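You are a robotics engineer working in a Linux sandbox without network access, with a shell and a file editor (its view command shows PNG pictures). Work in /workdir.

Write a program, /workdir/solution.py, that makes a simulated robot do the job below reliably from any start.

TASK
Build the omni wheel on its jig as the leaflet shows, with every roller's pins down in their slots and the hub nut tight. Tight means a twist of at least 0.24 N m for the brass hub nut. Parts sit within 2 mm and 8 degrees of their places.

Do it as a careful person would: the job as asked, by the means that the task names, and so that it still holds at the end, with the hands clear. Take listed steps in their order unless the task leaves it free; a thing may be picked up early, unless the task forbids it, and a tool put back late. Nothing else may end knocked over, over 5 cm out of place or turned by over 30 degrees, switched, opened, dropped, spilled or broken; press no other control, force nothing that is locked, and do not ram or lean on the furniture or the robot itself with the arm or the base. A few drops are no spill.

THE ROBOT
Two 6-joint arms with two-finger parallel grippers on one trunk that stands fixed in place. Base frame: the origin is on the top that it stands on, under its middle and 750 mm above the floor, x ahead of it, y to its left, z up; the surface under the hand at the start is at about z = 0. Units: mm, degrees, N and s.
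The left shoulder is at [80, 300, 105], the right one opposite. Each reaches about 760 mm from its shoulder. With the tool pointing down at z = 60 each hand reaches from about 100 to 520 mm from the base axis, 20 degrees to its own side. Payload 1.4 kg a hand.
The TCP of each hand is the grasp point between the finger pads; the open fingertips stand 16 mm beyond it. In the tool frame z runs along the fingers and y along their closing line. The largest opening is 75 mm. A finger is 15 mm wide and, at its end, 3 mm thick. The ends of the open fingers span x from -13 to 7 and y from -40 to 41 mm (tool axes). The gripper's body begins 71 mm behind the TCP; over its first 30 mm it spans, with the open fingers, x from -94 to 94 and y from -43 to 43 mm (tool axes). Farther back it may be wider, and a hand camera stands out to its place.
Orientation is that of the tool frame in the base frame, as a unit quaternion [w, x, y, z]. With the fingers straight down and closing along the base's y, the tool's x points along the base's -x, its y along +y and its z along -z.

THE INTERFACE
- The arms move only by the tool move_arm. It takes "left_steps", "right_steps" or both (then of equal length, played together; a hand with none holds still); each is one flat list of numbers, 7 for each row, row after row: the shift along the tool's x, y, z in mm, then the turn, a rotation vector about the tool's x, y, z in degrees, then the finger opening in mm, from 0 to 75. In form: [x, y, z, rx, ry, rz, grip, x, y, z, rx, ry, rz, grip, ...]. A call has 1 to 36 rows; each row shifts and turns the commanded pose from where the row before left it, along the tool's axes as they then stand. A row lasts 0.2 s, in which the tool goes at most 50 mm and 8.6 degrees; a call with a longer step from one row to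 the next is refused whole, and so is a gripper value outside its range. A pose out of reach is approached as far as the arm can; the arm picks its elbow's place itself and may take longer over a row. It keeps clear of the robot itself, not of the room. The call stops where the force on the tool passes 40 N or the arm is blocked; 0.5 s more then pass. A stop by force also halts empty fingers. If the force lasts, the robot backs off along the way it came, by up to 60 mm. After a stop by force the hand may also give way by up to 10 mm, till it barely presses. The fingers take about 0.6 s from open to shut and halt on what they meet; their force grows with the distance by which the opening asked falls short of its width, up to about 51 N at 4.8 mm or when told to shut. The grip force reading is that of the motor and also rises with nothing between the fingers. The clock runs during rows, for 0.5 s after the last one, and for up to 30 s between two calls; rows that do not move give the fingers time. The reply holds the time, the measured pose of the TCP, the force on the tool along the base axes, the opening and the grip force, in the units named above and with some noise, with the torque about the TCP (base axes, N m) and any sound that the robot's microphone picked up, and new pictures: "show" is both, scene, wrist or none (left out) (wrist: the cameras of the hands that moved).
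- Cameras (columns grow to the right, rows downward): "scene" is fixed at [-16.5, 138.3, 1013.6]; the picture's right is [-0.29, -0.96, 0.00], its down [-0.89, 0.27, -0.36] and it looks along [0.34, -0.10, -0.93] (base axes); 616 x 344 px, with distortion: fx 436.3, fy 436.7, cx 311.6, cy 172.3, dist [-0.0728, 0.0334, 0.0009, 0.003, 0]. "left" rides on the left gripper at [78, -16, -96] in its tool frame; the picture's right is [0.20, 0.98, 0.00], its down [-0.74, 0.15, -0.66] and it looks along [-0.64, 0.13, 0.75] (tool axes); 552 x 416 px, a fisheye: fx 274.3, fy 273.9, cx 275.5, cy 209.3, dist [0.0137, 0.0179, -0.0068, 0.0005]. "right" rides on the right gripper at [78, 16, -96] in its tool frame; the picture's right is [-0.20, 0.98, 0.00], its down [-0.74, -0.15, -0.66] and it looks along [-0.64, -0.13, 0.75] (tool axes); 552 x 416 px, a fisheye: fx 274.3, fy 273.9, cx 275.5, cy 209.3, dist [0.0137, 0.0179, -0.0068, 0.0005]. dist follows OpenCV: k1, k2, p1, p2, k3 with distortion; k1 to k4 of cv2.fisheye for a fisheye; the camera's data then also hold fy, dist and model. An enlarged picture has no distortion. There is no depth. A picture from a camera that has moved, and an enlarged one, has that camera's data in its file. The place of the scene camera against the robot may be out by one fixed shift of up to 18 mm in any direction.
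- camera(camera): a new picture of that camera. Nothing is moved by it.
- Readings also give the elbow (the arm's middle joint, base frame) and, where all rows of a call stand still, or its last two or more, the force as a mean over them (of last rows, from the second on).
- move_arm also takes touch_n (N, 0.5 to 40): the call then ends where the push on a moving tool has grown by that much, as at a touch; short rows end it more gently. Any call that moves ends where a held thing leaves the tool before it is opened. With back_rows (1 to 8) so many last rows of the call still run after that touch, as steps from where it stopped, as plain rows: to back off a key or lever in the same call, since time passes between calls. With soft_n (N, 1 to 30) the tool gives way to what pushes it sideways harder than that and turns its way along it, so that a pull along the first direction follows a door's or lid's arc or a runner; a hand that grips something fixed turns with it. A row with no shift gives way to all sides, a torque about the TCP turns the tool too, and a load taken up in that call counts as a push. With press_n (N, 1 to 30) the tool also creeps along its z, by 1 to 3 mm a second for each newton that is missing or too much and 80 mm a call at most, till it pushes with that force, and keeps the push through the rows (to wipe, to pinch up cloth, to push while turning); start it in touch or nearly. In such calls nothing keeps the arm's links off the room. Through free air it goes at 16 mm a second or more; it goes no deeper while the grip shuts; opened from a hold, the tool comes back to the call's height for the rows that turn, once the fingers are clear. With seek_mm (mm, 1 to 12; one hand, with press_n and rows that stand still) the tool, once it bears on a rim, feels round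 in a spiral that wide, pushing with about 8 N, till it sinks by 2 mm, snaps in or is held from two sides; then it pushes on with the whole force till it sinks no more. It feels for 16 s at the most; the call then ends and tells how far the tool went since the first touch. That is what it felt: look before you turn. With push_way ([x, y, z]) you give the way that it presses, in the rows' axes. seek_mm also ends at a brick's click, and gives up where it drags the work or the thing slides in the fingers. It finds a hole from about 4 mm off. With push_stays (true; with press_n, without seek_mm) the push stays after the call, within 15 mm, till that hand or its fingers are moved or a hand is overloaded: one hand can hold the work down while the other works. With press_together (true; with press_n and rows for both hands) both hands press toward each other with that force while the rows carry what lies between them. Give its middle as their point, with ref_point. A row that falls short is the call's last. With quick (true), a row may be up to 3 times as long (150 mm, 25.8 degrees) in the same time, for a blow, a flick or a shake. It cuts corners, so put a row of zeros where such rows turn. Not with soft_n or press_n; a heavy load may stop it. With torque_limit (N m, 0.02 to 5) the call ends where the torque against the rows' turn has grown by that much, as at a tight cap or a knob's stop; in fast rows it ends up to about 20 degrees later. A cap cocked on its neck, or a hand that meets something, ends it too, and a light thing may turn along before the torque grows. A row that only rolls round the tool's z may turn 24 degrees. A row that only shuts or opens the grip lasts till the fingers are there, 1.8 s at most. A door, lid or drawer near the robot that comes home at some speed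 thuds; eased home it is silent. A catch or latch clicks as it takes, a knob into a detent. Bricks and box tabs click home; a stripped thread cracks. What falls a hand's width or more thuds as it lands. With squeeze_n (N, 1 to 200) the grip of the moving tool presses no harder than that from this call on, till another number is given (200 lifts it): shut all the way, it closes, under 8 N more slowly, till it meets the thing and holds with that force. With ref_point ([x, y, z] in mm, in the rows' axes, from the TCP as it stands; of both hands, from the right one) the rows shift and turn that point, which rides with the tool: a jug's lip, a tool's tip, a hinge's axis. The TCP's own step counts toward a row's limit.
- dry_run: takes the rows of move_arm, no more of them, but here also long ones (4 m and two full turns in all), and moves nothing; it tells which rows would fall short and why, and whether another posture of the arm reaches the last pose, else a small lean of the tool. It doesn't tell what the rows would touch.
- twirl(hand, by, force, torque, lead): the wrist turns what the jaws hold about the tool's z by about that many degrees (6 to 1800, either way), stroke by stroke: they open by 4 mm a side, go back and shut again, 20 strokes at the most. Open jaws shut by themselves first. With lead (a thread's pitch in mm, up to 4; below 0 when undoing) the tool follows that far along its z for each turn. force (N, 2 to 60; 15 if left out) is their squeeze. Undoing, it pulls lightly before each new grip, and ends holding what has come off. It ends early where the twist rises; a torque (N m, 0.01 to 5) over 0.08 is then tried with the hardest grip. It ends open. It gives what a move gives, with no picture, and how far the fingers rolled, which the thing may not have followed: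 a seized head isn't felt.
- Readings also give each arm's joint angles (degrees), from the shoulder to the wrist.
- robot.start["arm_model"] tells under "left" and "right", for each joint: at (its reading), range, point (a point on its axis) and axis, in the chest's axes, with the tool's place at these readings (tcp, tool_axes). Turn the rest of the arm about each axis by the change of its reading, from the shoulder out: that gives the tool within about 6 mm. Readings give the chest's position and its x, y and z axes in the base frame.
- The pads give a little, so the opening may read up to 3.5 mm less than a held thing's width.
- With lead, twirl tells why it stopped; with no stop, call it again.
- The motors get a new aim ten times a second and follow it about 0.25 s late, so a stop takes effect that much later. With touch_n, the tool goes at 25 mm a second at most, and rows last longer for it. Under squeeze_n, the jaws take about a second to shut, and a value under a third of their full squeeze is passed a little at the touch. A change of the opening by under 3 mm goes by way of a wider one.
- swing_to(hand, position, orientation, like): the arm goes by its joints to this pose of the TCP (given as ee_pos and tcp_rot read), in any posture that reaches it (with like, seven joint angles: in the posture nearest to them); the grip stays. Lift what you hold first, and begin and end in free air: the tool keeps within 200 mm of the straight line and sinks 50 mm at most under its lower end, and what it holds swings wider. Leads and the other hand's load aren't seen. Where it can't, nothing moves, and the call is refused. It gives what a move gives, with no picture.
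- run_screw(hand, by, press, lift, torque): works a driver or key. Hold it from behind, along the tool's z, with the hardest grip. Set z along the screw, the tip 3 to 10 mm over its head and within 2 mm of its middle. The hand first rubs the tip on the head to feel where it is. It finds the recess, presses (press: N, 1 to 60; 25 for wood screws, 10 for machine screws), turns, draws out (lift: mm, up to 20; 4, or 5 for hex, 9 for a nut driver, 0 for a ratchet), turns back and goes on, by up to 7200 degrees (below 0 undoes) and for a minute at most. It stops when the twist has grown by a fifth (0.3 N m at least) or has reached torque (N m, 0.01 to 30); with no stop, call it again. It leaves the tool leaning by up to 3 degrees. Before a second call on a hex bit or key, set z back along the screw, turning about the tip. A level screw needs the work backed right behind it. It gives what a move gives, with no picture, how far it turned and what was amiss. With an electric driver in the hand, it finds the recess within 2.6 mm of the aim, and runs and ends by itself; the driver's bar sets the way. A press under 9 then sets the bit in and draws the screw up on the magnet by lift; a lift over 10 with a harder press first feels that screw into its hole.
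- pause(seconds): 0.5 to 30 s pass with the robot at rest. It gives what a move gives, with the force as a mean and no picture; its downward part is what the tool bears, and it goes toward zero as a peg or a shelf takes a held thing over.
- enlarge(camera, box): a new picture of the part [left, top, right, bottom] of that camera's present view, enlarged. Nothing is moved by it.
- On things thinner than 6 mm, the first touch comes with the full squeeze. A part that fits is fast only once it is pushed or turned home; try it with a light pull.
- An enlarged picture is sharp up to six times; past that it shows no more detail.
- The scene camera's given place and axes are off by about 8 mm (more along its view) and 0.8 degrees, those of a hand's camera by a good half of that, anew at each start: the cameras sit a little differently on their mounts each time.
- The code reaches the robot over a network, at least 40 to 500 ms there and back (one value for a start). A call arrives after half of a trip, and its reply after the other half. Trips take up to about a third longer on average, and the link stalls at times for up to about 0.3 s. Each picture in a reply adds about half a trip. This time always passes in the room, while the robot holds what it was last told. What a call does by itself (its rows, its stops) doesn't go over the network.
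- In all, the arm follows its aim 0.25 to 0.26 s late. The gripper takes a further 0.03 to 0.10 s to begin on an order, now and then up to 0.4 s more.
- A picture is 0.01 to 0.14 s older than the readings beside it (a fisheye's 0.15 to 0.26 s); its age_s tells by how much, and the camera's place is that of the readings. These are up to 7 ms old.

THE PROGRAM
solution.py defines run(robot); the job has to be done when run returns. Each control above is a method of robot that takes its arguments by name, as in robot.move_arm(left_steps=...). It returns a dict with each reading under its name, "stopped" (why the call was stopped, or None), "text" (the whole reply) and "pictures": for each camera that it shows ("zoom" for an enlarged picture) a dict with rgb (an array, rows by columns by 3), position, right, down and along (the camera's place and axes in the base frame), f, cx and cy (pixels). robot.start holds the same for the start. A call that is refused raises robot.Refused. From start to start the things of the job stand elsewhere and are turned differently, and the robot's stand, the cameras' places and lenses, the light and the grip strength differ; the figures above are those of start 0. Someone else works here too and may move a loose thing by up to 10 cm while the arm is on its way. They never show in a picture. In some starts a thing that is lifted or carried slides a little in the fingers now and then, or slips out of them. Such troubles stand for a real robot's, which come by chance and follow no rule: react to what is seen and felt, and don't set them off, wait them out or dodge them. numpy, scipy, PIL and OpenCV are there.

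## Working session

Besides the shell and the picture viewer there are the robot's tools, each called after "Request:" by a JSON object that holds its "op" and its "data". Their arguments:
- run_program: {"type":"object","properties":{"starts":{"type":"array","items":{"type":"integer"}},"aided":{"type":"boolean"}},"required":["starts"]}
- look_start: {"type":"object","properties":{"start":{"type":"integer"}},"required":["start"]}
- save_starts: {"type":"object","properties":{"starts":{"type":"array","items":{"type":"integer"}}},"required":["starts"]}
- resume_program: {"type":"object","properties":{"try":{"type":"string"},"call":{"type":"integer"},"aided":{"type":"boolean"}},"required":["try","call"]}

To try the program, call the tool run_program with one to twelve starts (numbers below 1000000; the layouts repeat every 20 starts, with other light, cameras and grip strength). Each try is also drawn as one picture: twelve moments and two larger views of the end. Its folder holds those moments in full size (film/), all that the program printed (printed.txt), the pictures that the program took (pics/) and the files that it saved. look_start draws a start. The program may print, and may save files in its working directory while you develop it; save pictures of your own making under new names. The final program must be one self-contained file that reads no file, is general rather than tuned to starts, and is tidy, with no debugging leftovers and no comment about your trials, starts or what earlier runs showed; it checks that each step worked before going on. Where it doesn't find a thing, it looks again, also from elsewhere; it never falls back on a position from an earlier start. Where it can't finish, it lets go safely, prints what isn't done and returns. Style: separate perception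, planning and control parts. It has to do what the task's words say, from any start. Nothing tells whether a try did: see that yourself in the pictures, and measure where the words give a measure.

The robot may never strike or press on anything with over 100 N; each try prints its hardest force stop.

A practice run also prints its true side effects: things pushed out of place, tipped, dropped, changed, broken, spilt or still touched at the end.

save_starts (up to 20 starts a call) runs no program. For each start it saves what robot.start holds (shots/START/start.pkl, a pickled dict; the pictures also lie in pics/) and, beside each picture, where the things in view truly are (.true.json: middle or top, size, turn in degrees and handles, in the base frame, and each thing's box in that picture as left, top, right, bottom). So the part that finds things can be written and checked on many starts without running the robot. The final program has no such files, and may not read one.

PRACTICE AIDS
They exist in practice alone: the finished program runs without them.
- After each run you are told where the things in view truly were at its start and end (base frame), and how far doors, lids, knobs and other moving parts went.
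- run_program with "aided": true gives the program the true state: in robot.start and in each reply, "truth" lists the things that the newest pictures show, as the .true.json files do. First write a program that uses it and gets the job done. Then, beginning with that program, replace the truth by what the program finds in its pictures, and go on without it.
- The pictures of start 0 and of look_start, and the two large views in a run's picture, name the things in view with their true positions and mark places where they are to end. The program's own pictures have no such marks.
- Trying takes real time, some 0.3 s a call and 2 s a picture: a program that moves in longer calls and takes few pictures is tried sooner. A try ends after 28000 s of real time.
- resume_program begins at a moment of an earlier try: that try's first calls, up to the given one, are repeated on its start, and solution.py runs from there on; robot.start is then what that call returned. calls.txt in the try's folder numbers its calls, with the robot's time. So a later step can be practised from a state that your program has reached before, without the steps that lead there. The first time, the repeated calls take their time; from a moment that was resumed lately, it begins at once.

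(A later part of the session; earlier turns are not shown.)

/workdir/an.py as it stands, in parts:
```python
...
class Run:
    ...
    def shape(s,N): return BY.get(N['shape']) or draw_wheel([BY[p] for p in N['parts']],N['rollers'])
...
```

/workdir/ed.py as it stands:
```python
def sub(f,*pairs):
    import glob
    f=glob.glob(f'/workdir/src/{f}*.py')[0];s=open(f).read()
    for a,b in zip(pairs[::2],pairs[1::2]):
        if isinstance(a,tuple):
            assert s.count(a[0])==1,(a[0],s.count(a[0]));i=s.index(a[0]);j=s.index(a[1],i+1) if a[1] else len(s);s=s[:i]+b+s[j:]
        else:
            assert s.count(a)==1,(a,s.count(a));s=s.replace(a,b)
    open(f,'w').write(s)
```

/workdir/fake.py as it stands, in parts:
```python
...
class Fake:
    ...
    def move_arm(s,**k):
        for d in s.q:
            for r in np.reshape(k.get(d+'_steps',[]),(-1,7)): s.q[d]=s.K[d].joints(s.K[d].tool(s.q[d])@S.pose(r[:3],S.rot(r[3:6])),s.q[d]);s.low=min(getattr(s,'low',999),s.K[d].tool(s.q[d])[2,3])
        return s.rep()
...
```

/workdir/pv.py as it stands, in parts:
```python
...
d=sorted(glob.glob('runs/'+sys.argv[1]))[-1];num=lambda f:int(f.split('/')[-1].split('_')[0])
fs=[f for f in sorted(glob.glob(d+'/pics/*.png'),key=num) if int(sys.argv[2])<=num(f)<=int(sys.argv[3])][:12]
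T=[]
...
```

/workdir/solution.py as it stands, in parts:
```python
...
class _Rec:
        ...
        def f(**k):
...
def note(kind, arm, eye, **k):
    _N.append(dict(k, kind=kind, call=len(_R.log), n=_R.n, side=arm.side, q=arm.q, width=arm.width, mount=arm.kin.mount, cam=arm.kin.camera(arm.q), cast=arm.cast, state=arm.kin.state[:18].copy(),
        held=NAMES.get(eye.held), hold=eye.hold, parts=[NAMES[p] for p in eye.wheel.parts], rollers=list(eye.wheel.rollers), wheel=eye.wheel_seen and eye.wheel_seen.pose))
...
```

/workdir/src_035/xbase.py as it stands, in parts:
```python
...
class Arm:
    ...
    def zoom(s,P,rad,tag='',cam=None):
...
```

View /workdir/v/a.png

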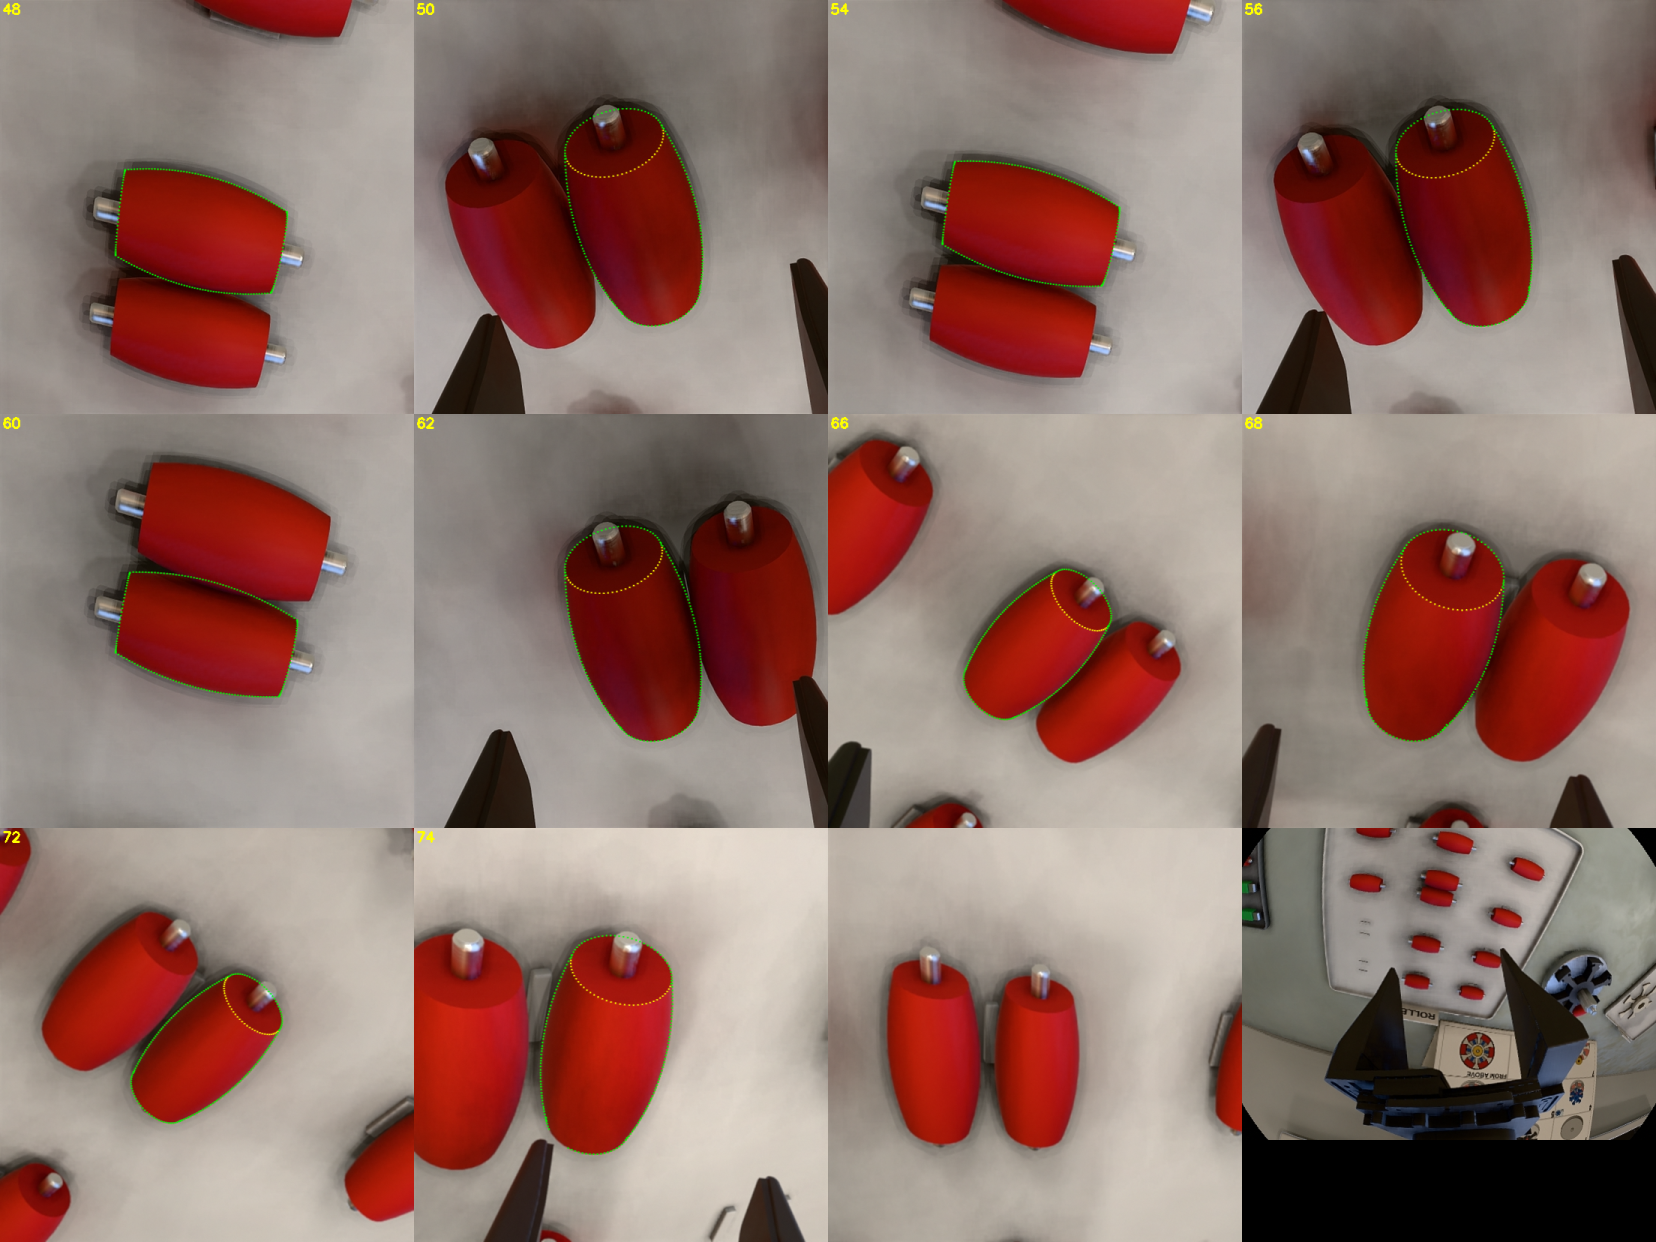

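```bash
cd /workdir && python3 - <<'E'
from ed import sub
sub('i_','''        if not -4.5 < arm.width - grip.width < 3:
''','''        if not -4.5 < arm.width - grip.width < 3:
            if arm.width > grip.width:
                arm.blocked.append(tool)
''')
E
python3 mkfinal.py && cp final.py solution.py && python3 -c "import solution" && diff good035.py solution.py | grep -c '^[<>]'; grep -c "dbg\|note(\|pickle\|truth" solution.py; md5sum solution.py
```

```text
ONCE SWAY
2183 lines
69
0
d23ba8ce6577bac4f899a54eca910337  solution.py
```

Request:
{"op": "run_program", "data": {"starts": [88,82,85,90,97,98]}}

```text
start 88: the program ran to its end; ended at 1962 s after 816 calls; force stops 0; side effects: none; picture: runs/037_start88/film.png
truly, at the start (base frame, mm): steel wheel jig middle [168.0, 156.0, 13.0], turned -83.0 degrees; grey hub plate middle [259.0, 367.0, 34.0], turned -93.0 degrees; blue middle plate middle [317.0, 496.0, 15.0], turned -79.0 degrees; white cover plate middle [401.0, 364.0, 11.0], turned -103.0 degrees; red roller middle [255.0, -130.0, 14.0], turned 177.0 degrees; red roller middle [251.0, -212.0, 14.0], turned 177.0 degrees; red roller middle [321.0, -51.0, 14.0], turned 177.0 degrees; red roller middle [317.0, -133.0, 14.0], turned 177.0 degrees; red roller middle [313.0, -215.0, 14.0], turned 177.0 degrees; red roller middle [383.0, -54.0, 14.0], turned 177.0 degrees; red roller middle [379.0, -136.0, 14.0], turned 177.0 degrees; red roller middle [375.0, -218.0, 14.0], turned 177.0 degrees; red roller middle [445.0, -57.0, 14.0], turned 177.0 degrees; red roller middle [441.0, -139.0, 14.0], turned 177.0 degrees; red roller middle [437.0, -221.0, 14.0], turned 177.0 degrees; brass hub nut middle [634.0,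 416.0, 7.0], turned 11.0 degrees
truly, at the end (base frame, mm): steel wheel jig middle [168.0, 156.0, 13.0], turned -83.0 degrees; grey hub plate middle [168.0, 156.0, 46.0], turned 154.0 degrees; blue middle plate middle [168.0, 156.0, 43.0], turned 154.0 degrees; white cover plate middle [168.0, 156.0, 60.0], turned -146.0 degrees; red roller middle [127.0, 127.0, 50.0], turned -87.0 degrees; red roller middle [212.0, 134.0, 50.0], turned -84.0 degrees; red roller middle [171.0, 106.0, 50.0], turned -83.0 degrees; red roller middle [123.0, 177.0, 50.0], turned 154.0 degrees; red roller middle [164.0, 205.0, 50.0], turned -87.0 degrees; red roller middle [218.0, 160.0, 29.0], turned 70.0 degrees; red roller middle [209.0, 184.0, 50.0], turned 35.0 degrees; red roller middle [146.0, 111.0, 29.0], turned 89.0 degrees; red roller middle [139.0, 197.0, 29.0], turned 53.0 degrees; red roller middle [195.0, 115.0, 29.0], turned 51.0 degrees; red roller middle [118.0, 152.0, 29.0], turned -176.0 degrees; red roller middle [189.0, 201.0, 29.0], turned 16.0 degrees
trying again: a roller isn't where it was
The wheel is built and its nut is tight.

start 82: the program ran to its end; ended at 1717 s after 657 calls; force stops 0; side effects: none; picture: runs/037_start82/film.png
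truly, at the start (base frame, mm): steel wheel jig middle [171.0, 116.0, 13.0], turned 84.0 degrees; grey hub plate middle [276.0, 360.0, 34.0], turned -90.0 degrees; blue middle plate middle [271.0, 503.0, 15.0], turned -87.0 degrees; white cover plate middle [340.0, 128.0, 7.0], turned -13.0 degrees; red roller middle [267.0, -43.0, 14.0], turned -180.0 degrees; red roller middle [267.0, -125.0, 14.0], turned 180.0 degrees; red roller middle [267.0, -207.0, 14.0], turned -180.0 degrees; red roller middle [329.0, -43.0, 14.0], turned -180.0 degrees; red roller middle [329.0, -125.0, 14.0], turned -180.0 degrees; red roller middle [329.0, -207.0, 14.0], turned -180.0 degrees; red roller middle [391.0, -43.0, 14.0], turned -180.0 degrees; red roller middle [391.0, -125.0, 14.0], turned -180.0 degrees; red roller middle [391.0, -207.0, 14.0], turned -180.0 degrees; red roller middle [453.0, -43.0, 14.0], turned -180.0 degrees; red roller middle [453.0, -125.0, 14.0], turned -180.0 degrees; red roller middle [453.0, -207.0, 14.0], turned -180.0 degrees
truly, at the end (base frame, mm): steel wheel jig middle [171.0, 116.0, 13.0], turned 84.0 degrees; grey hub plate middle [171.0, 116.0, 46.0], turned -158.0 degrees; blue middle plate middle [171.0, 116.0, 43.0], turned 142.0 degrees; white cover plate middle [171.0, 116.0, 60.0], turned -38.0 degrees; red roller middle [210.0, 85.0, 50.0], turned 146.0 degrees; red roller middle [164.0, 66.0, 50.0], turned 146.0 degrees; red roller middle [125.0, 97.0, 50.0], turned 147.0 degrees; red roller middle [132.0, 147.0, 50.0], turned -31.0 degrees; red roller middle [178.0, 165.0, 50.0], turned 147.0 degrees; red roller middle [122.0, 122.0, 29.0], turned 175.0 degrees; red roller middle [217.0, 134.0, 50.0], turned 147.0 degrees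; red roller middle [189.0, 69.0, 29.0], turned 177.0 degrees; red roller middle [202.0, 155.0, 29.0], turned 176.0 degrees; red roller middle [220.0, 109.0, 29.0], turned 176.0 degrees; red roller middle [141.0, 77.0, 29.0], turned 178.0 degrees; red roller middle [152.0, 162.0, 29.0], turned 178.0 degrees
trying again: a roller isn't where it was
The wheel is built and its nut is tight.

start 85: the program ran to its end; ended at 1647 s after 678 calls; force stops 0; side effects: none; picture: runs/037_start85/film.png
truly, at the start (base frame, mm): steel wheel jig middle [278.0, 130.0, 13.0], turned 165.0 degrees; grey hub plate middle [202.0, 360.0, 34.0], turned -92.0 degrees; blue middle plate middle [258.0, 491.0, 15.0], turned -78.0 degrees; white cover plate middle [344.0, 360.0, 11.0], turned -102.0 degrees; red roller middle [200.0, -42.0, 14.0], turned -176.0 degrees; red roller middle [205.0, -124.0, 14.0], turned -176.0 degrees; red roller middle [210.0, -206.0, 14.0], turned -176.0 degrees; red roller middle [262.0, -38.0, 14.0], turned -176.0 degrees; red roller middle [267.0, -120.0, 14.0], turned -176.0 degrees; red roller middle [272.0, -202.0, 14.0], turned -176.0 degrees; red roller middle [324.0, -35.0, 14.0], turned -176.0 degrees; red roller middle [329.0, -116.0, 14.0], turned -176.0 degrees; red roller middle [334.0, -198.0, 14.0], turned -176.0 degrees; red roller middle [386.0, -31.0, 14.0], turned -176.0 degrees; red roller middle [391.0, -113.0, 14.0], turned -176.0 degrees; red roller middle [396.0, -194.0, 14.0], turned -176.0 degrees
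truly, at the end (base frame, mm): steel wheel jig middle [278.0, 130.0, 13.0], turned 165.0 degrees; grey hub plate middle [278.0, 130.0, 46.0], turned -78.0 degrees; blue middle plate middle [278.0, 130.0, 43.0], turned 162.0 degrees; white cover plate middle [278.0, 130.0, 60.0], turned -138.0 degrees; red roller middle [241.0, 97.0, 50.0], turned 105.0 degrees; red roller middle [267.0, 178.0, 50.0], turned 100.0 degrees; red roller middle [288.0, 82.0, 50.0], turned 102.0 degrees; red roller middle [326.0, 141.0, 29.0], turned -79.0 degrees; red roller middle [326.0, 115.0, 50.0], turned 109.0 degrees; red roller middle [231.0, 145.0, 50.0], turned 108.0 degrees; red roller middle [315.0, 164.0, 50.0], turned 104.0 degrees; red roller middle [263.0, 82.0, 29.0], turned -162.0 degrees; red roller middle [244.0, 167.0, 29.0], turned 11.0 degrees; red roller middle [312.0, 93.0, 29.0], turned -121.0 degrees; red roller middle [229.0, 120.0, 29.0], turned -79.0 degrees; red roller middle [293.0, 177.0, 29.0], turned -42.0 degrees
trying again: the blue middle plate isn't home
The wheel is built and its nut is tight.

start 90: the program ran to its end; ended at 1792 s after 782 calls; force stops 0; side effects: none; picture: runs/037_start90/film.png
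truly, at the start (base frame, mm): steel wheel jig middle [421.0, 56.0, 13.0], turned 102.0 degrees; grey hub plate middle [262.0, 306.0, 34.0], turned -91.0 degrees; blue middle plate middle [316.0, 437.0, 15.0], turned -77.0 degrees; white cover plate middle [404.0, 308.0, 11.0], turned -101.0 degrees; red roller middle [267.0, -93.0, 14.0], turned -180.0 degrees; red roller middle [267.0, -175.0, 14.0], turned -180.0 degrees; red roller middle [267.0, -257.0, 14.0], turned 180.0 degrees; red roller middle [329.0, -93.0, 14.0], turned -180.0 degrees; red roller middle [329.0, -175.0, 14.0], turned -180.0 degrees; red roller middle [329.0, -257.0, 14.0], turned -180.0 degrees; red roller middle [391.0, -93.0, 14.0], turned -180.0 degrees; red roller middle [391.0, -175.0, 14.0], turned -180.0 degrees; red roller middle [391.0, -257.0, 14.0], turned -180.0 degrees; red roller middle [453.0, -93.0, 14.0], turned -180.0 degrees; red roller middle [453.0, -175.0, 14.0], turned -180.0 degrees; red roller middle [453.0, -257.0, 14.0], turned -180.0 degrees
truly, at the end (base frame, mm): steel wheel jig middle [421.0, 56.0, 13.0], turned 102.0 degrees; grey hub plate middle [421.0, 56.0, 46.0], turned 158.0 degrees; blue middle plate middle [421.0, 56.0, 43.0], turned -142.0 degrees; white cover plate middle [421.0, 56.0, 60.0], turned 36.0 degrees; red roller middle [439.0, 102.0, 29.0], turned -20.0 degrees; red roller middle [461.0, 86.0, 50.0], turned 8.0 degrees; red roller middle [427.0, 7.0, 50.0], turned 2.0 degrees; red roller middle [390.0, 95.0, 29.0], turned -22.0 degrees; red roller middle [415.0, 105.0, 50.0], turned 0.0 degrees; red roller middle [452.0, 17.0, 29.0], turned 128.0 degrees; red roller middle [470.0, 63.0, 29.0], turned -21.0 degrees; red roller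 middle [375.0, 76.0, 50.0], turned -6.0 degrees; red roller middle [402.0, 9.0, 29.0], turned -20.0 degrees; red roller middle [381.0, 26.0, 50.0], turned -3.0 degrees; red roller middle [467.0, 37.0, 50.0], turned 7.0 degrees; red roller middle [371.0, 49.0, 29.0], turned 6.0 degrees
trying again: the left arm doesn't reach a roller
The wheel is built and its nut is tight.

start 97: the program ran to its end; ended at 1621 s after 659 calls; force stops 0; side effects: none; picture: runs/037_start97/film.png
truly, at the start (base frame, mm): steel wheel jig middle [178.0, 70.0, 13.0], turned 42.0 degrees; grey hub plate middle [273.0, 339.0, 34.0], turned -93.0 degrees; blue middle plate middle [331.0, 468.0, 15.0], turned -79.0 degrees; white cover plate middle [405.0, 104.0, 7.0], turned 96.0 degrees; red roller middle [267.0, -93.0, 14.0], turned -180.0 degrees; red roller middle [267.0, -175.0, 14.0], turned -180.0 degrees; red roller middle [267.0, -257.0, 14.0], turned 180.0 degrees; red roller middle [329.0, -93.0, 14.0], turned -180.0 degrees; red roller middle [329.0, -175.0, 14.0], turned -180.0 degrees; red roller middle [329.0, -257.0, 14.0], turned -180.0 degrees; red roller middle [391.0, -93.0, 14.0], turned -180.0 degrees; red roller middle [391.0, -175.0, 14.0], turned -180.0 degrees; red roller middle [391.0, -257.0, 14.0], turned -180.0 degrees; red roller middle [453.0, -93.0, 14.0], turned -180.0 degrees; red roller middle [453.0, -175.0, 14.0], turned -180.0 degrees; red roller middle [453.0, -257.0, 14.0], turned -180.0 degrees
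truly, at the end (base frame, mm): steel wheel jig middle [178.0, 70.0, 13.0], turned 41.0 degrees; grey hub plate middle [178.0, 70.0, 46.0], turned -142.0 degrees; blue middle plate middle [178.0, 70.0, 43.0], turned -142.0 degrees; white cover plate middle [178.0, 70.0, 60.0], turned 157.0 degrees; red roller middle [224.0, 50.0, 50.0], turned -150.0 degrees; red roller middle [132.0, 88.0, 50.0], turned -151.0 degrees; red roller middle [139.0, 39.0, 50.0], turned -149.0 degrees; red roller middle [184.0, 20.0, 50.0], turned -143.0 degrees; red roller middle [171.0, 119.0, 50.0], turned -142.0 degrees; red roller middle [129.0, 63.0, 29.0], turned 90.0 degrees; red roller middle [218.0, 99.0, 50.0], turned -154.0 degrees; red roller middle [159.0, 24.0, 29.0], turned 91.0 degrees; red roller middle [147.0, 109.0, 29.0], turned 65.0 degrees; red roller middle [227.0, 76.0, 29.0], turned 92.0 degrees; red roller middle [208.0, 30.0, 29.0], turned 74.0 degrees; red roller middle [197.0, 116.0, 29.0], turned 92.0 degrees
The wheel is built and its nut is tight.

start 98: the program ran to its end; ended at 1722 s after 765 calls; force stops 0; side effects: none; picture: runs/037_start98/film.png
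truly, at the start (base frame, mm): steel wheel jig middle [359.0, 46.0, 13.0], turned -82.0 degrees; grey hub plate middle [262.0, 249.0, 34.0], turned -90.0 degrees; blue middle plate middle [313.0, 381.0, 15.0], turned -76.0 degrees; white cover plate middle [404.0, 253.0, 11.0], turned -100.0 degrees; red roller middle [246.0, -134.0, 14.0], turned -175.0 degrees; red roller middle [254.0, -216.0, 14.0], turned -175.0 degrees; red roller middle [261.0, -297.0, 14.0], turned -175.0 degrees; red roller middle [308.0, -128.0, 14.0], turned -175.0 degrees; red roller middle [316.0, -210.0, 14.0], turned -175.0 degrees; red roller middle [323.0, -292.0, 14.0], turned -175.0 degrees; red roller middle [370.0, -123.0, 14.0], turned -175.0 degrees; red roller middle [377.0, -204.0, 14.0], turned -175.0 degrees; red roller middle [385.0, -286.0, 14.0], turned -175.0 degrees; red roller middle [432.0, -117.0, 14.0], turned -175.0 degrees; red roller middle [439.0, -199.0, 14.0], turned -175.0 degrees; red roller middle [447.0, -280.0, 14.0], turned -175.0 degrees
truly, at the end (base frame, mm): steel wheel jig middle [360.0, 47.0, 13.0], turned -83.0 degrees; grey hub plate middle [360.0, 47.0, 46.0], turned -145.0 degrees; blue middle plate middle [360.0, 47.0, 43.0], turned 155.0 degrees; white cover plate middle [360.0, 47.0, 60.0], turned -145.0 degrees; red roller middle [355.0, 96.0, 50.0], turned 108.0 degrees; red roller middle [405.0, 25.0, 50.0], turned 109.0 degrees; red roller middle [400.0, 75.0, 50.0], turned -145.0 degrees; red roller middle [363.0, -4.0, 50.0], turned 108.0 degrees; red roller middle [314.0, 67.0, 50.0], turned -23.0 degrees; red roller middle [331.0, 87.0, 29.0], turned 62.0 degrees; red roller middle [319.0, 17.0, 50.0], turned 110.0 degrees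; red roller middle [388.0, 6.0, 29.0], turned 80.0 degrees; red roller middle [310.0, 42.0, 29.0], turned 5.0 degrees; red roller middle [409.0, 50.0, 29.0], turned 88.0 degrees; red roller middle [338.0, 2.0, 29.0], turned 73.0 degrees; red roller middle [381.0, 92.0, 29.0], turned -115.0 degrees
trying again: a roller isn't where it was
The wheel is built and its nut is tight.
```

Request:
{"op": "run_program", "data": {"starts": [100,103,109,112,114,119]}}

```text
start 100: the program ran to its end; ended at 1638 s after 720 calls; force stops 0; side effects: none; picture: runs/038_start100/film.png
truly, at the start (base frame, mm): steel wheel jig middle [292.0, 58.0, 13.0], turned -4.0 degrees; grey hub plate middle [244.0, 321.0, 34.0], turned -94.0 degrees; blue middle plate middle [306.0, 449.0, 15.0], turned -80.0 degrees; white cover plate middle [386.0, 315.0, 11.0], turned -104.0 degrees; red roller middle [253.0, -103.0, 14.0], turned -177.0 degrees; red roller middle [257.0, -184.0, 14.0], turned -177.0 degrees; red roller middle [261.0, -266.0, 14.0], turned -177.0 degrees; red roller middle [315.0, -100.0, 14.0], turned -177.0 degrees; red roller middle [319.0, -182.0, 14.0], turned -177.0 degrees; red roller middle [323.0, -263.0, 14.0], turned -177.0 degrees; red roller middle [377.0, -97.0, 14.0], turned -177.0 degrees; red roller middle [381.0, -179.0, 14.0], turned -177.0 degrees; red roller middle [385.0, -261.0, 14.0], turned -177.0 degrees; red roller middle [439.0, -94.0, 14.0], turned -177.0 degrees; red roller middle [443.0, -176.0, 14.0], turned -177.0 degrees; red roller middle [447.0, -258.0, 14.0], turned -177.0 degrees
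truly, at the end (base frame, mm): steel wheel jig middle [292.0, 58.0, 13.0], turned -4.0 degrees; grey hub plate middle [292.0, 58.0, 46.0], turned 175.0 degrees; blue middle plate middle [292.0, 58.0, 43.0], turned -126.0 degrees; white cover plate middle [292.0, 58.0, 60.0], turned -126.0 degrees; red roller middle [263.0, 17.0, 50.0], turned 9.0 degrees; red roller middle [312.0, 12.0, 50.0], turned 11.0 degrees; red roller middle [342.0, 53.0, 50.0], turned 0.0 degrees; red roller middle [242.0, 63.0, 50.0], turned 12.0 degrees; red roller middle [272.0, 103.0, 50.0], turned -66.0 degrees; red roller middle [321.0, 98.0, 50.0], turned 30.0 degrees; red roller middle [338.0, 79.0, 29.0], turned 13.0 degrees; red roller middle [287.0, 8.0, 29.0], turned -4.0 degrees; red roller middle [251.0, 87.0, 29.0], turned -11.0 degrees; red roller middle [333.0, 29.0, 29.0], turned 145.0 degrees; red roller middle [247.0, 37.0, 29.0], turned -5.0 degrees; red roller middle [297.0, 107.0, 29.0], turned -2.0 degrees
The wheel is built and its nut is tight.

start 103: the program ran to its end; ended at 1705 s after 753 calls; force stops 0; side effects: none; picture: runs/038_start103/film.png
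truly, at the start (base frame, mm): steel wheel jig middle [215.0, 152.0, 13.0], turned 174.0 degrees; grey hub plate middle [288.0, 309.0, 34.0], turned -90.0 degrees; blue middle plate middle [340.0, 441.0, 15.0], turned -76.0 degrees; white cover plate middle [430.0, 313.0, 11.0], turned -100.0 degrees; red roller middle [261.0, -81.0, 14.0], turned 179.0 degrees; red roller middle [259.0, -163.0, 14.0], turned 179.0 degrees; red roller middle [258.0, -245.0, 14.0], turned 179.0 degrees; red roller middle [323.0, -82.0, 14.0], turned 179.0 degrees; red roller middle [321.0, -164.0, 14.0], turned 179.0 degrees; red roller middle [320.0, -246.0, 14.0], turned 179.0 degrees; red roller middle [385.0, -84.0, 14.0], turned 179.0 degrees; red roller middle [383.0, -166.0, 14.0], turned 179.0 degrees; red roller middle [382.0, -248.0, 14.0], turned 179.0 degrees; red roller middle [447.0, -85.0, 14.0], turned 179.0 degrees; red roller middle [445.0, -167.0, 14.0], turned 179.0 degrees; red roller middle [444.0, -249.0, 14.0], turned 179.0 degrees
truly, at the end (base frame, mm): steel wheel jig middle [215.0, 152.0, 13.0], turned 174.0 degrees; grey hub plate middle [215.0, 152.0, 46.0], turned -129.0 degrees; blue middle plate middle [215.0, 152.0, 43.0], turned 171.0 degrees; white cover plate middle [215.0, 152.0, 60.0], turned -70.0 degrees; red roller middle [262.0, 170.0, 29.0], turned -55.0 degrees; red roller middle [233.0, 105.0, 50.0], turned 143.0 degrees; red roller middle [183.0, 114.0, 50.0], turned 162.0 degrees; red roller middle [197.0, 198.0, 50.0], turned 131.0 degrees; red roller middle [166.0, 160.0, 50.0], turned 135.0 degrees; red roller middle [247.0, 191.0, 50.0], turned 157.0 degrees; red roller middle [264.0, 144.0, 50.0], turned 171.0 degrees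; red roller middle [207.0, 103.0, 29.0], turned -13.0 degrees; red roller middle [176.0, 183.0, 29.0], turned 38.0 degrees; red roller middle [253.0, 120.0, 29.0], turned -176.0 degrees; red roller middle [168.0, 134.0, 29.0], turned 25.0 degrees; red roller middle [223.0, 201.0, 29.0], turned -18.0 degrees
trying again: a roller isn't where it was
The wheel is built and its nut is tight.

start 109: the program ran to its end; ended at 1595 s after 679 calls; force stops 0; side effects: none; picture: runs/038_start109/film.png
truly, at the start (base frame, mm): steel wheel jig middle [271.0, 62.0, 13.0], turned 165.0 degrees; grey hub plate middle [222.0, 312.0, 34.0], turned -94.0 degrees; blue middle plate middle [284.0, 439.0, 15.0], turned -80.0 degrees; white cover plate middle [364.0, 305.0, 11.0], turned -104.0 degrees; red roller middle [217.0, -93.0, 14.0], turned -180.0 degrees; red roller middle [217.0, -175.0, 14.0], turned -180.0 degrees; red roller middle [217.0, -257.0, 14.0], turned 180.0 degrees; red roller middle [279.0, -93.0, 14.0], turned -180.0 degrees; red roller middle [279.0, -175.0, 14.0], turned -180.0 degrees; red roller middle [279.0, -257.0, 14.0], turned -180.0 degrees; red roller middle [341.0, -93.0, 14.0], turned -180.0 degrees; red roller middle [341.0, -175.0, 14.0], turned -180.0 degrees; red roller middle [341.0, -257.0, 14.0], turned -180.0 degrees; red roller middle [403.0, -93.0, 14.0], turned -180.0 degrees; red roller middle [403.0, -175.0, 14.0], turned -180.0 degrees; red roller middle [403.0, -257.0, 14.0], turned -180.0 degrees
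truly, at the end (base frame, mm): steel wheel jig middle [271.0, 62.0, 13.0], turned 165.0 degrees; grey hub plate middle [271.0, 62.0, 46.0], turned 163.0 degrees; blue middle plate middle [271.0, 62.0, 43.0], turned -138.0 degrees; white cover plate middle [271.0, 62.0, 60.0], turned -138.0 degrees; red roller middle [234.0, 28.0, 50.0], turned -10.0 degrees; red roller middle [318.0, 46.0, 50.0], turned -8.0 degrees; red roller middle [281.0, 13.0, 50.0], turned -12.0 degrees; red roller middle [308.0, 96.0, 50.0], turned -15.0 degrees; red roller middle [260.0, 110.0, 50.0], turned -78.0 degrees; red roller middle [224.0, 76.0, 50.0], turned -17.0 degrees; red roller middle [320.0, 73.0, 29.0], turned 100.0 degrees; red roller middle [256.0, 14.0, 29.0], turned 62.0 degrees; red roller middle [237.0, 98.0, 29.0], turned 96.0 degrees; red roller middle [305.0, 25.0, 29.0], turned -47.0 degrees; red roller middle [222.0, 51.0, 29.0], turned 99.0 degrees; red roller middle [286.0, 109.0, 29.0], turned 132.0 degrees
trying again: a roller isn't where it was
The wheel is built and its nut is tight.

start 112: the program ran to its end; ended at 1676 s after 756 calls; force stops 0; side effects: none; picture: runs/038_start112/film.png
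truly, at the start (base frame, mm): steel wheel jig middle [335.0, 58.0, 13.0], turned 76.0 degrees; grey hub plate middle [229.0, 324.0, 34.0], turned -107.0 degrees; blue middle plate middle [317.0, 435.0, 15.0], turned -93.0 degrees; white cover plate middle [365.0, 286.0, 11.0], turned -117.0 degrees; red roller middle [264.0, -104.0, 14.0], turned 178.0 degrees; red roller middle [261.0, -186.0, 14.0], turned 178.0 degrees; red roller middle [258.0, -268.0, 14.0], turned 178.0 degrees; red roller middle [326.0, -106.0, 14.0], turned 178.0 degrees; red roller middle [323.0, -188.0, 14.0], turned 178.0 degrees; red roller middle [320.0, -270.0, 14.0], turned 178.0 degrees; red roller middle [388.0, -108.0, 14.0], turned 178.0 degrees; red roller middle [385.0, -190.0, 14.0], turned 178.0 degrees; red roller middle [382.0, -272.0, 14.0], turned 178.0 degrees; red roller middle [450.0, -110.0, 14.0], turned 178.0 degrees; red roller middle [447.0, -192.0, 14.0], turned 178.0 degrees; red roller middle [444.0, -274.0, 14.0], turned 178.0 degrees
truly, at the end (base frame, mm): steel wheel jig middle [335.0, 58.0, 13.0], turned 75.0 degrees; grey hub plate middle [335.0, 58.0, 46.0], turned -46.0 degrees; blue middle plate middle [335.0, 58.0, 43.0], turned -167.0 degrees; white cover plate middle [335.0, 58.0, 60.0], turned -107.0 degrees; red roller middle [287.0, 46.0, 50.0], turned -87.0 degrees; red roller middle [320.0, 10.0, 50.0], turned -84.0 degrees; red roller middle [369.0, 22.0, 50.0], turned -85.0 degrees; red roller middle [301.0, 94.0, 50.0], turned -86.0 degrees; red roller middle [349.0, 106.0, 50.0], turned -87.0 degrees; red roller middle [384.0, 69.0, 50.0], turned -87.0 degrees; red roller middle [383.0, 44.0, 29.0], turned -69.0 degrees; red roller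 middle [299.0, 24.0, 29.0], turned -73.0 degrees; red roller middle [323.0, 106.0, 29.0], turned -70.0 degrees; red roller middle [346.0, 9.0, 29.0], turned -65.0 degrees; red roller middle [287.0, 72.0, 29.0], turned -72.0 degrees; red roller middle [371.0, 92.0, 29.0], turned -73.0 degrees
The wheel is built and its nut is tight.

start 114: the program ran to its end; ended at 2043 s after 885 calls; force stops 0; side effects: none; picture: runs/038_start114/film.png
truly, at the start (base frame, mm): steel wheel jig middle [424.0, 46.0, 13.0], turned -97.0 degrees; grey hub plate middle [283.0, 261.0, 34.0], turned -90.0 degrees; blue middle plate middle [335.0, 393.0, 15.0], turned -76.0 degrees; white cover plate middle [425.0, 265.0, 11.0], turned -100.0 degrees; red roller middle [252.0, -134.0, 14.0], turned -177.0 degrees; red roller middle [257.0, -215.0, 14.0], turned -177.0 degrees; red roller middle [261.0, -297.0, 14.0], turned -177.0 degrees; red roller middle [314.0, -130.0, 14.0], turned -177.0 degrees; red roller middle [318.0, -212.0, 14.0], turned -177.0 degrees; red roller middle [323.0, -294.0, 14.0], turned -177.0 degrees; red roller middle [376.0, -127.0, 14.0], turned -177.0 degrees; red roller middle [380.0, -209.0, 14.0], turned -177.0 degrees; red roller middle [385.0, -291.0, 14.0], turned -177.0 degrees; red roller middle [438.0, -123.0, 14.0], turned -177.0 degrees; red roller middle [442.0, -205.0, 14.0], turned -177.0 degrees; red roller middle [447.0, -287.0, 14.0], turned -177.0 degrees
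truly, at the end (base frame, mm): steel wheel jig middle [424.0, 46.0, 13.0], turned -97.0 degrees; grey hub plate middle [424.0, 46.0, 46.0], turned 139.0 degrees; blue middle plate middle [424.0, 46.0, 43.0], turned -162.0 degrees; white cover plate middle [424.0, 46.0, 60.0], turned -102.0 degrees; red roller middle [456.0, 84.0, 29.0], turned 108.0 degrees; red roller middle [434.0, 95.0, 50.0], turned -160.0 degrees; red roller middle [414.0, -3.0, 50.0], turned -156.0 degrees; red roller middle [473.0, 37.0, 29.0], turned 112.0 degrees; red roller middle [461.0, 13.0, 50.0], turned 139.0 degrees; red roller middle [391.0, 8.0, 29.0], turned 110.0 degrees; red roller middle [471.0, 61.0, 50.0], turned -161.0 degrees; red roller middle [440.0, -1.0, 29.0], turned 111.0 degrees; red roller middle [375.0, 55.0, 29.0], turned 110.0 degrees; red roller middle [387.0, 79.0, 50.0], turned 138.0 degrees; red roller middle [377.0, 30.0, 50.0], turned -158.0 degrees; red roller middle [408.0, 93.0, 29.0], turned 108.0 degrees
The wheel is built and its nut is tight.

start 119: the program ran to its end; ended at 1579 s after 713 calls; force stops 0; side effects: none; picture: runs/038_start119/film.png
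truly, at the start (base frame, mm): steel wheel jig middle [360.0, 71.0, 13.0], turned -73.0 degrees; grey hub plate middle [229.0, 320.0, 34.0], turned -104.0 degrees; blue middle plate middle [310.0, 436.0, 15.0], turned -90.0 degrees; white cover plate middle [368.0, 291.0, 11.0], turned -114.0 degrees; red roller middle [267.0, -93.0, 14.0], turned -180.0 degrees; red roller middle [267.0, -175.0, 14.0], turned 180.0 degrees; red roller middle [267.0, -257.0, 14.0], turned -180.0 degrees; red roller middle [329.0, -93.0, 14.0], turned -180.0 degrees; red roller middle [329.0, -175.0, 14.0], turned -180.0 degrees; red roller middle [329.0, -257.0, 14.0], turned -180.0 degrees; red roller middle [391.0, -93.0, 14.0], turned -180.0 degrees; red roller middle [391.0, -175.0, 14.0], turned -180.0 degrees; red roller middle [391.0, -257.0, 14.0], turned -180.0 degrees; red roller middle [453.0, -93.0, 14.0], turned -180.0 degrees; red roller middle [453.0, -175.0, 14.0], turned -180.0 degrees; red roller middle [453.0, -257.0, 14.0], turned -180.0 degrees
truly, at the end (base frame, mm): steel wheel jig middle [360.0, 71.0, 13.0], turned -73.0 degrees; grey hub plate middle [360.0, 71.0, 46.0], turned -75.0 degrees; blue middle plate middle [360.0, 71.0, 43.0], turned 165.0 degrees; white cover plate middle [360.0, 71.0, 60.0], turned -134.0 degrees; red roller middle [372.0, 119.0, 29.0], turned 13.0 degrees; red roller middle [408.0, 58.0, 50.0], turned -171.0 degrees; red roller middle [394.0, 107.0, 50.0], turned 45.0 degrees; red roller middle [408.0, 84.0, 29.0], turned 26.0 degrees; red roller middle [324.0, 35.0, 50.0], turned -167.0 degrees; red roller middle [347.0, 22.0, 29.0], turned 17.0 degrees; red roller middle [346.0, 119.0, 50.0], turned -165.0 degrees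; red roller middle [395.0, 36.0, 29.0], turned 34.0 degrees; red roller middle [312.0, 57.0, 29.0], turned 61.0 degrees; red roller middle [373.0, 23.0, 50.0], turned -165.0 degrees; red roller middle [311.0, 83.0, 50.0], turned 170.0 degrees; red roller middle [324.0, 106.0, 29.0], turned 36.0 degrees
The wheel is built and its nut is tight.
```

```bash
cd /workdir && cp solution.py final038.py && python3 - <<'E'
import glob,cv2,numpy as np
num=lambda f:int(f.split('/')[-1].split('_')[0]);T=[]
for d in sorted(glob.glob('runs/03[78]*')):
    im=cv2.resize(cv2.imread(max(glob.glob(d+'/pics/*zoom.png'),key=num)),(200,200),interpolation=cv2.INTER_AREA);cv2.putText(im,d.split('start')[1],(3,18),0,.6,(0,255,255),2);T.append(im)
cv2.imwrite('v/a.png',np.vstack([np.hstack(T[:6]),np.hstack(T[6:])]))
E
tail -22 runs/038_start114/calls.txt | tr '\n' ';'; echo; tail -22 runs/037_start82/calls.txt | tr '\n' ';'
```

```text
864 1999.3 s move_arm;865 2000.9 s move_arm;866 2002.6 s move_arm;867 2004.2 s move_arm;868 2005.8 s move_arm;869 2007.4 s move_arm;870 2009.0 s move_arm;871 2010.6 s move_arm;872 2012.2 s move_arm;873 2013.8 s move_arm;874 2015.5 s move_arm;875 2017.1 s move_arm;876 2018.7 s move_arm;877 2019.9 s move_arm;878 2021.3 s move_arm;879 2023.5 s move_arm;880 2025.6 s move_arm;881 2029.2 s move_arm;882 2030.2 s swing_to;883 2032.8 s move_arm;884 2033.2 s enlarge;885 2042.7 s move_arm;
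636 1664.6 s move_arm;637 1668.2 s move_arm;638 1670.3 s move_arm;639 1672.1 s move_arm;640 1673.7 s move_arm;641 1675.4 s move_arm;642 1677.0 s move_arm;643 1678.7 s move_arm;644 1680.3 s move_arm;645 1682.0 s move_arm;646 1683.6 s move_arm;647 1685.2 s move_arm;648 1686.8 s move_arm;649 1688.5 s move_arm;650 1689.8 s move_arm;651 1691.3 s move_arm;652 1694.2 s move_arm;653 1696.3 s move_arm;654 1704.4 s move_arm;655 1705.4 s move_arm;656 1705.7 s enlarge;657 1716.4 s move_arm;
```

View /workdir/v/a.png

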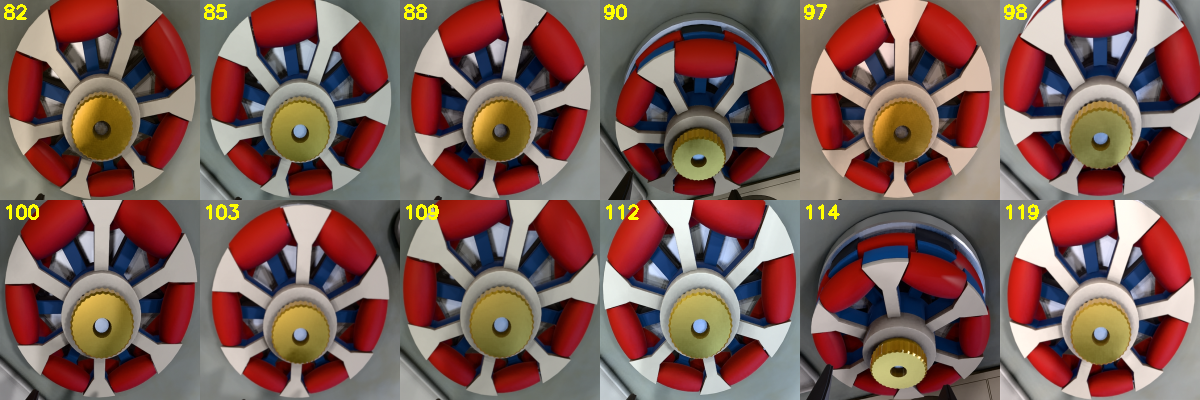

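```bash
cd /workdir && cat > solution.py <<'E'
def run(robot):
    out = [(0, robot.start["left_moment"][2])]
    for k in range(1, 31):
        r = robot.move_arm(left_steps=[0, 0, 0, 0, 0, -1.5, 0] + [0] * 21)
        out.append((round(r["left_joint angles"][6] - robot.start["left_joint angles"][6]), r["left_moment"][2]))
    print(" ".join(f"{a}:{m:.2f}" for a, m in out))
E
```

```text
(no output)
```

Request:
{"op": "resume_program", "data": {"try": "037_start82", "call": 649}}

```text
start 82: the program ran to its end; ended at 1738 s after 30 calls; force stops 0; side effects: omni nut is still touched; picture: runs/039_start82/film.png
truly, at the start (base frame, mm): steel wheel jig middle [171.0, 116.0, 13.0], turned 84.0 degrees; grey hub plate middle [276.0, 360.0, 34.0], turned -90.0 degrees; blue middle plate middle [271.0, 503.0, 15.0], turned -87.0 degrees; white cover plate middle [340.0, 128.0, 7.0], turned -13.0 degrees; red roller middle [267.0, -43.0, 14.0], turned -180.0 degrees; red roller middle [267.0, -125.0, 14.0], turned 180.0 degrees; red roller middle [267.0, -207.0, 14.0], turned -180.0 degrees; red roller middle [329.0, -43.0, 14.0], turned -180.0 degrees; red roller middle [329.0, -125.0, 14.0], turned -180.0 degrees; red roller middle [329.0, -207.0, 14.0], turned -180.0 degrees; red roller middle [391.0, -43.0, 14.0], turned -180.0 degrees; red roller middle [391.0, -125.0, 14.0], turned -180.0 degrees; red roller middle [391.0, -207.0, 14.0], turned -180.0 degrees; red roller middle [453.0, -43.0, 14.0], turned -180.0 degrees; red roller middle [453.0, -125.0, 14.0], turned -180.0 degrees; red roller middle [453.0, -207.0, 14.0], turned -180.0 degrees
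truly, at the end (base frame, mm): grey hub plate middle [171.0, 116.0, 46.0], turned -151.0 degrees; blue middle plate middle [171.0, 116.0, 43.0], turned 149.0 degrees; white cover plate middle [171.0, 116.0, 61.0], turned -31.0 degrees; red roller middle [128.0, 91.0, 50.0], turned 159.0 degrees; red roller middle [129.0, 142.0, 50.0], turned -22.0 degrees; red roller middle [215.0, 139.0, 50.0], turned 159.0 degrees; red roller middle [221.0, 114.0, 28.0], turned 159.0 degrees; red roller middle [145.0, 73.0, 29.0], turned 159.0 degrees; brass hub nut middle [171.0, 116.0, 75.0], turned 16.0 degrees; red plug middle [250.0, -398.0, 10.0], turned -180.0 degrees; red plug middle [294.0, -398.0, 10.0], turned 180.0 degrees; blue plug middle [212.0, -399.0, 9.0], turned -180.0 degrees; red lead middle [272.0, -499.0, 7.0]; green plug middle [332.0, -397.0, 11.0], turned 180.0 degrees; leads tray middle [190.0, -475.0, 21.0], turned -180.0 degrees; blue lead middle [190.0, -498.0, 7.0]
0:0.61 0:0.39 0:0.30 0:0.15 1:0.02 2:-0.05 3:-0.15 4:-0.22 5:-0.19 7:-0.21 8:-0.22 10:-0.20 11:-0.25 12:-0.23 13:-0.29 14:-0.35 15:-0.50 17:-0.47 19:-0.44 21:-0.36 23:-0.28 24:-0.30 26:-0.29 28:-0.21 29:-0.20 31:-0.16 32:-0.17 35:-0.12 36:-0.13 38:-0.13 39:-0.16
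```

Request:
{"op": "resume_program", "data": {"try": "038_start114", "call": 876}}

```text
start 114: the program ran to its end; ended at 2067 s after 30 calls; force stops 0; side effects: omni nut is still touched; picture: runs/040_start114/film.png
truly, at the start (base frame, mm): steel wheel jig middle [424.0, 46.0, 13.0], turned -97.0 degrees; grey hub plate middle [283.0, 261.0, 34.0], turned -90.0 degrees; blue middle plate middle [335.0, 393.0, 15.0], turned -76.0 degrees; white cover plate middle [425.0, 265.0, 11.0], turned -100.0 degrees; red roller middle [252.0, -134.0, 14.0], turned -177.0 degrees; red roller middle [257.0, -215.0, 14.0], turned -177.0 degrees; red roller middle [261.0, -297.0, 14.0], turned -177.0 degrees; red roller middle [314.0, -130.0, 14.0], turned -177.0 degrees; red roller middle [318.0, -212.0, 14.0], turned -177.0 degrees; red roller middle [323.0, -294.0, 14.0], turned -177.0 degrees; red roller middle [376.0, -127.0, 14.0], turned -177.0 degrees; red roller middle [380.0, -209.0, 14.0], turned -177.0 degrees; red roller middle [385.0, -291.0, 14.0], turned -177.0 degrees; red roller middle [438.0, -123.0, 14.0], turned -177.0 degrees; red roller middle [442.0, -205.0, 14.0], turned -177.0 degrees; red roller middle [447.0, -287.0, 14.0], turned -177.0 degrees
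truly, at the end (base frame, mm): steel wheel jig middle [424.0, 46.0, 13.0], turned -97.0 degrees; grey hub plate middle [422.0, 47.0, 50.0], turned 148.0 degrees; blue middle plate middle [422.0, 47.0, 47.0], turned -153.0 degrees; white cover plate middle [421.0, 48.0, 64.0], turned -93.0 degrees; red roller middle [424.0, 97.0, 52.0], turned -28.0 degrees; red roller middle [419.0, -2.0, 55.0], turned -28.0 degrees; red roller middle [463.0, 20.0, 57.0], turned 147.0 degrees; red roller middle [396.0, 4.0, 32.0], turned -28.0 degrees; red roller middle [373.0, 48.0, 29.0], turned -27.0 degrees; red roller middle [380.0, 74.0, 50.0], turned 147.0 degrees; red roller middle [377.0, 24.0, 52.0], turned -27.0 degrees; brass hub nut middle [420.0, 48.0, 78.0], turned -92.0 degrees; red plug middle [250.0, -498.0, 10.0], turned -180.0 degrees; red plug middle [294.0, -498.0, 10.0], turned 180.0 degrees; green plug middle [332.0, -497.0, 11.0], turned 180.0 degrees; blue plug middle [212.0, -499.0, 9.0], turned -180.0 degrees
0:0.49 0:0.33 0:0.25 0:0.14 1:-0.04 2:-0.13 3:-0.24 4:-0.25 6:-0.24 7:-0.21 8:-0.22 10:-0.24 11:-0.24 12:-0.34 13:-0.40 14:-0.40 16:-0.37 18:-0.32 19:-0.32 21:-0.33 23:-0.27 24:-0.25 26:-0.21 27:-0.17 29:-0.15 31:-0.13 33:-0.17 34:-0.13 35:-0.13 38:-0.06 39:-0.08
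```

```bash
cd /workdir && cp final038.py solution.py && md5sum solution.py runs/038_start114/solution.py runs/037_start82/solution.py
```

```text
d23ba8ce6577bac4f899a54eca910337  solution.py
d23ba8ce6577bac4f899a54eca910337  runs/038_start114/solution.py
d23ba8ce6577bac4f899a54eca910337  runs/037_start82/solution.py
```

```bash
cd /workdir && python3 - <<'E'
import glob,cv2,numpy as np
num=lambda f:int(f.split('/')[-1].split('_')[0]);C=[]
for s in (82,88,98,103,109):
    fs=sorted(glob.glob(glob.glob(f'runs/03[78]_start{s}')[0]+'/pics/*.png'),key=num);w=[i for i,f in enumerate(fs) if 'zoom' not in f]
    def red(f):
        im=cv2.imread(f).astype(int);h,v=im.shape[:2];m=im[h*9//20:h*11//20,v*9//20:v*11//20];return (m[...,2]>2*m[...,1]).mean()
    c=[(i+k,i+k+1) for i,j in zip(w,w[1:]) if 3<=j-i<=7 and 80<num(fs[i])<620 for k in (1,2) if red(fs[i+1])>.8 and red(fs[i+k])>.8 and red(fs[i+k+1])<.5 and num(fs[i+k+1])-num(fs[i+k])<6]
    print(s,[(num(fs[a]),num(fs[b])) for a,b in c])
    if c: C.append(np.vstack([cv2.putText(cv2.resize(cv2.imread(fs[i]),(170,170),interpolation=cv2.INTER_AREA),f'{s}:{num(fs[i])}',(3,18),0,.5,(0,255,255),1) for i in c[0]]))
cv2.imwrite('v/a.png',np.hstack(C))
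E
python3 -c "import solution; print(callable(solution.run))"; grep -n "^import\|^from" solution.py; grep -niE "\b(start [0-9]+|trial|debug|earlier run|todo)\b" solution.py
```

```text
82 []
88 [(370, 372)]
98 [(165, 167)]
103 [(330, 334)]
109 [(249, 251)]
True
9:import cv2
10:import numpy as np
11:from scipy.spatial.transform import Rotation
```

View /workdir/v/a.png

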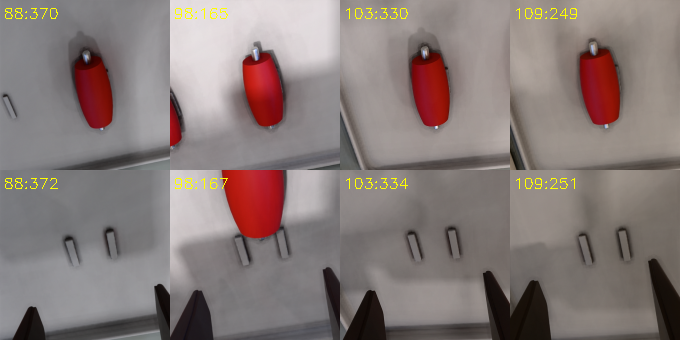

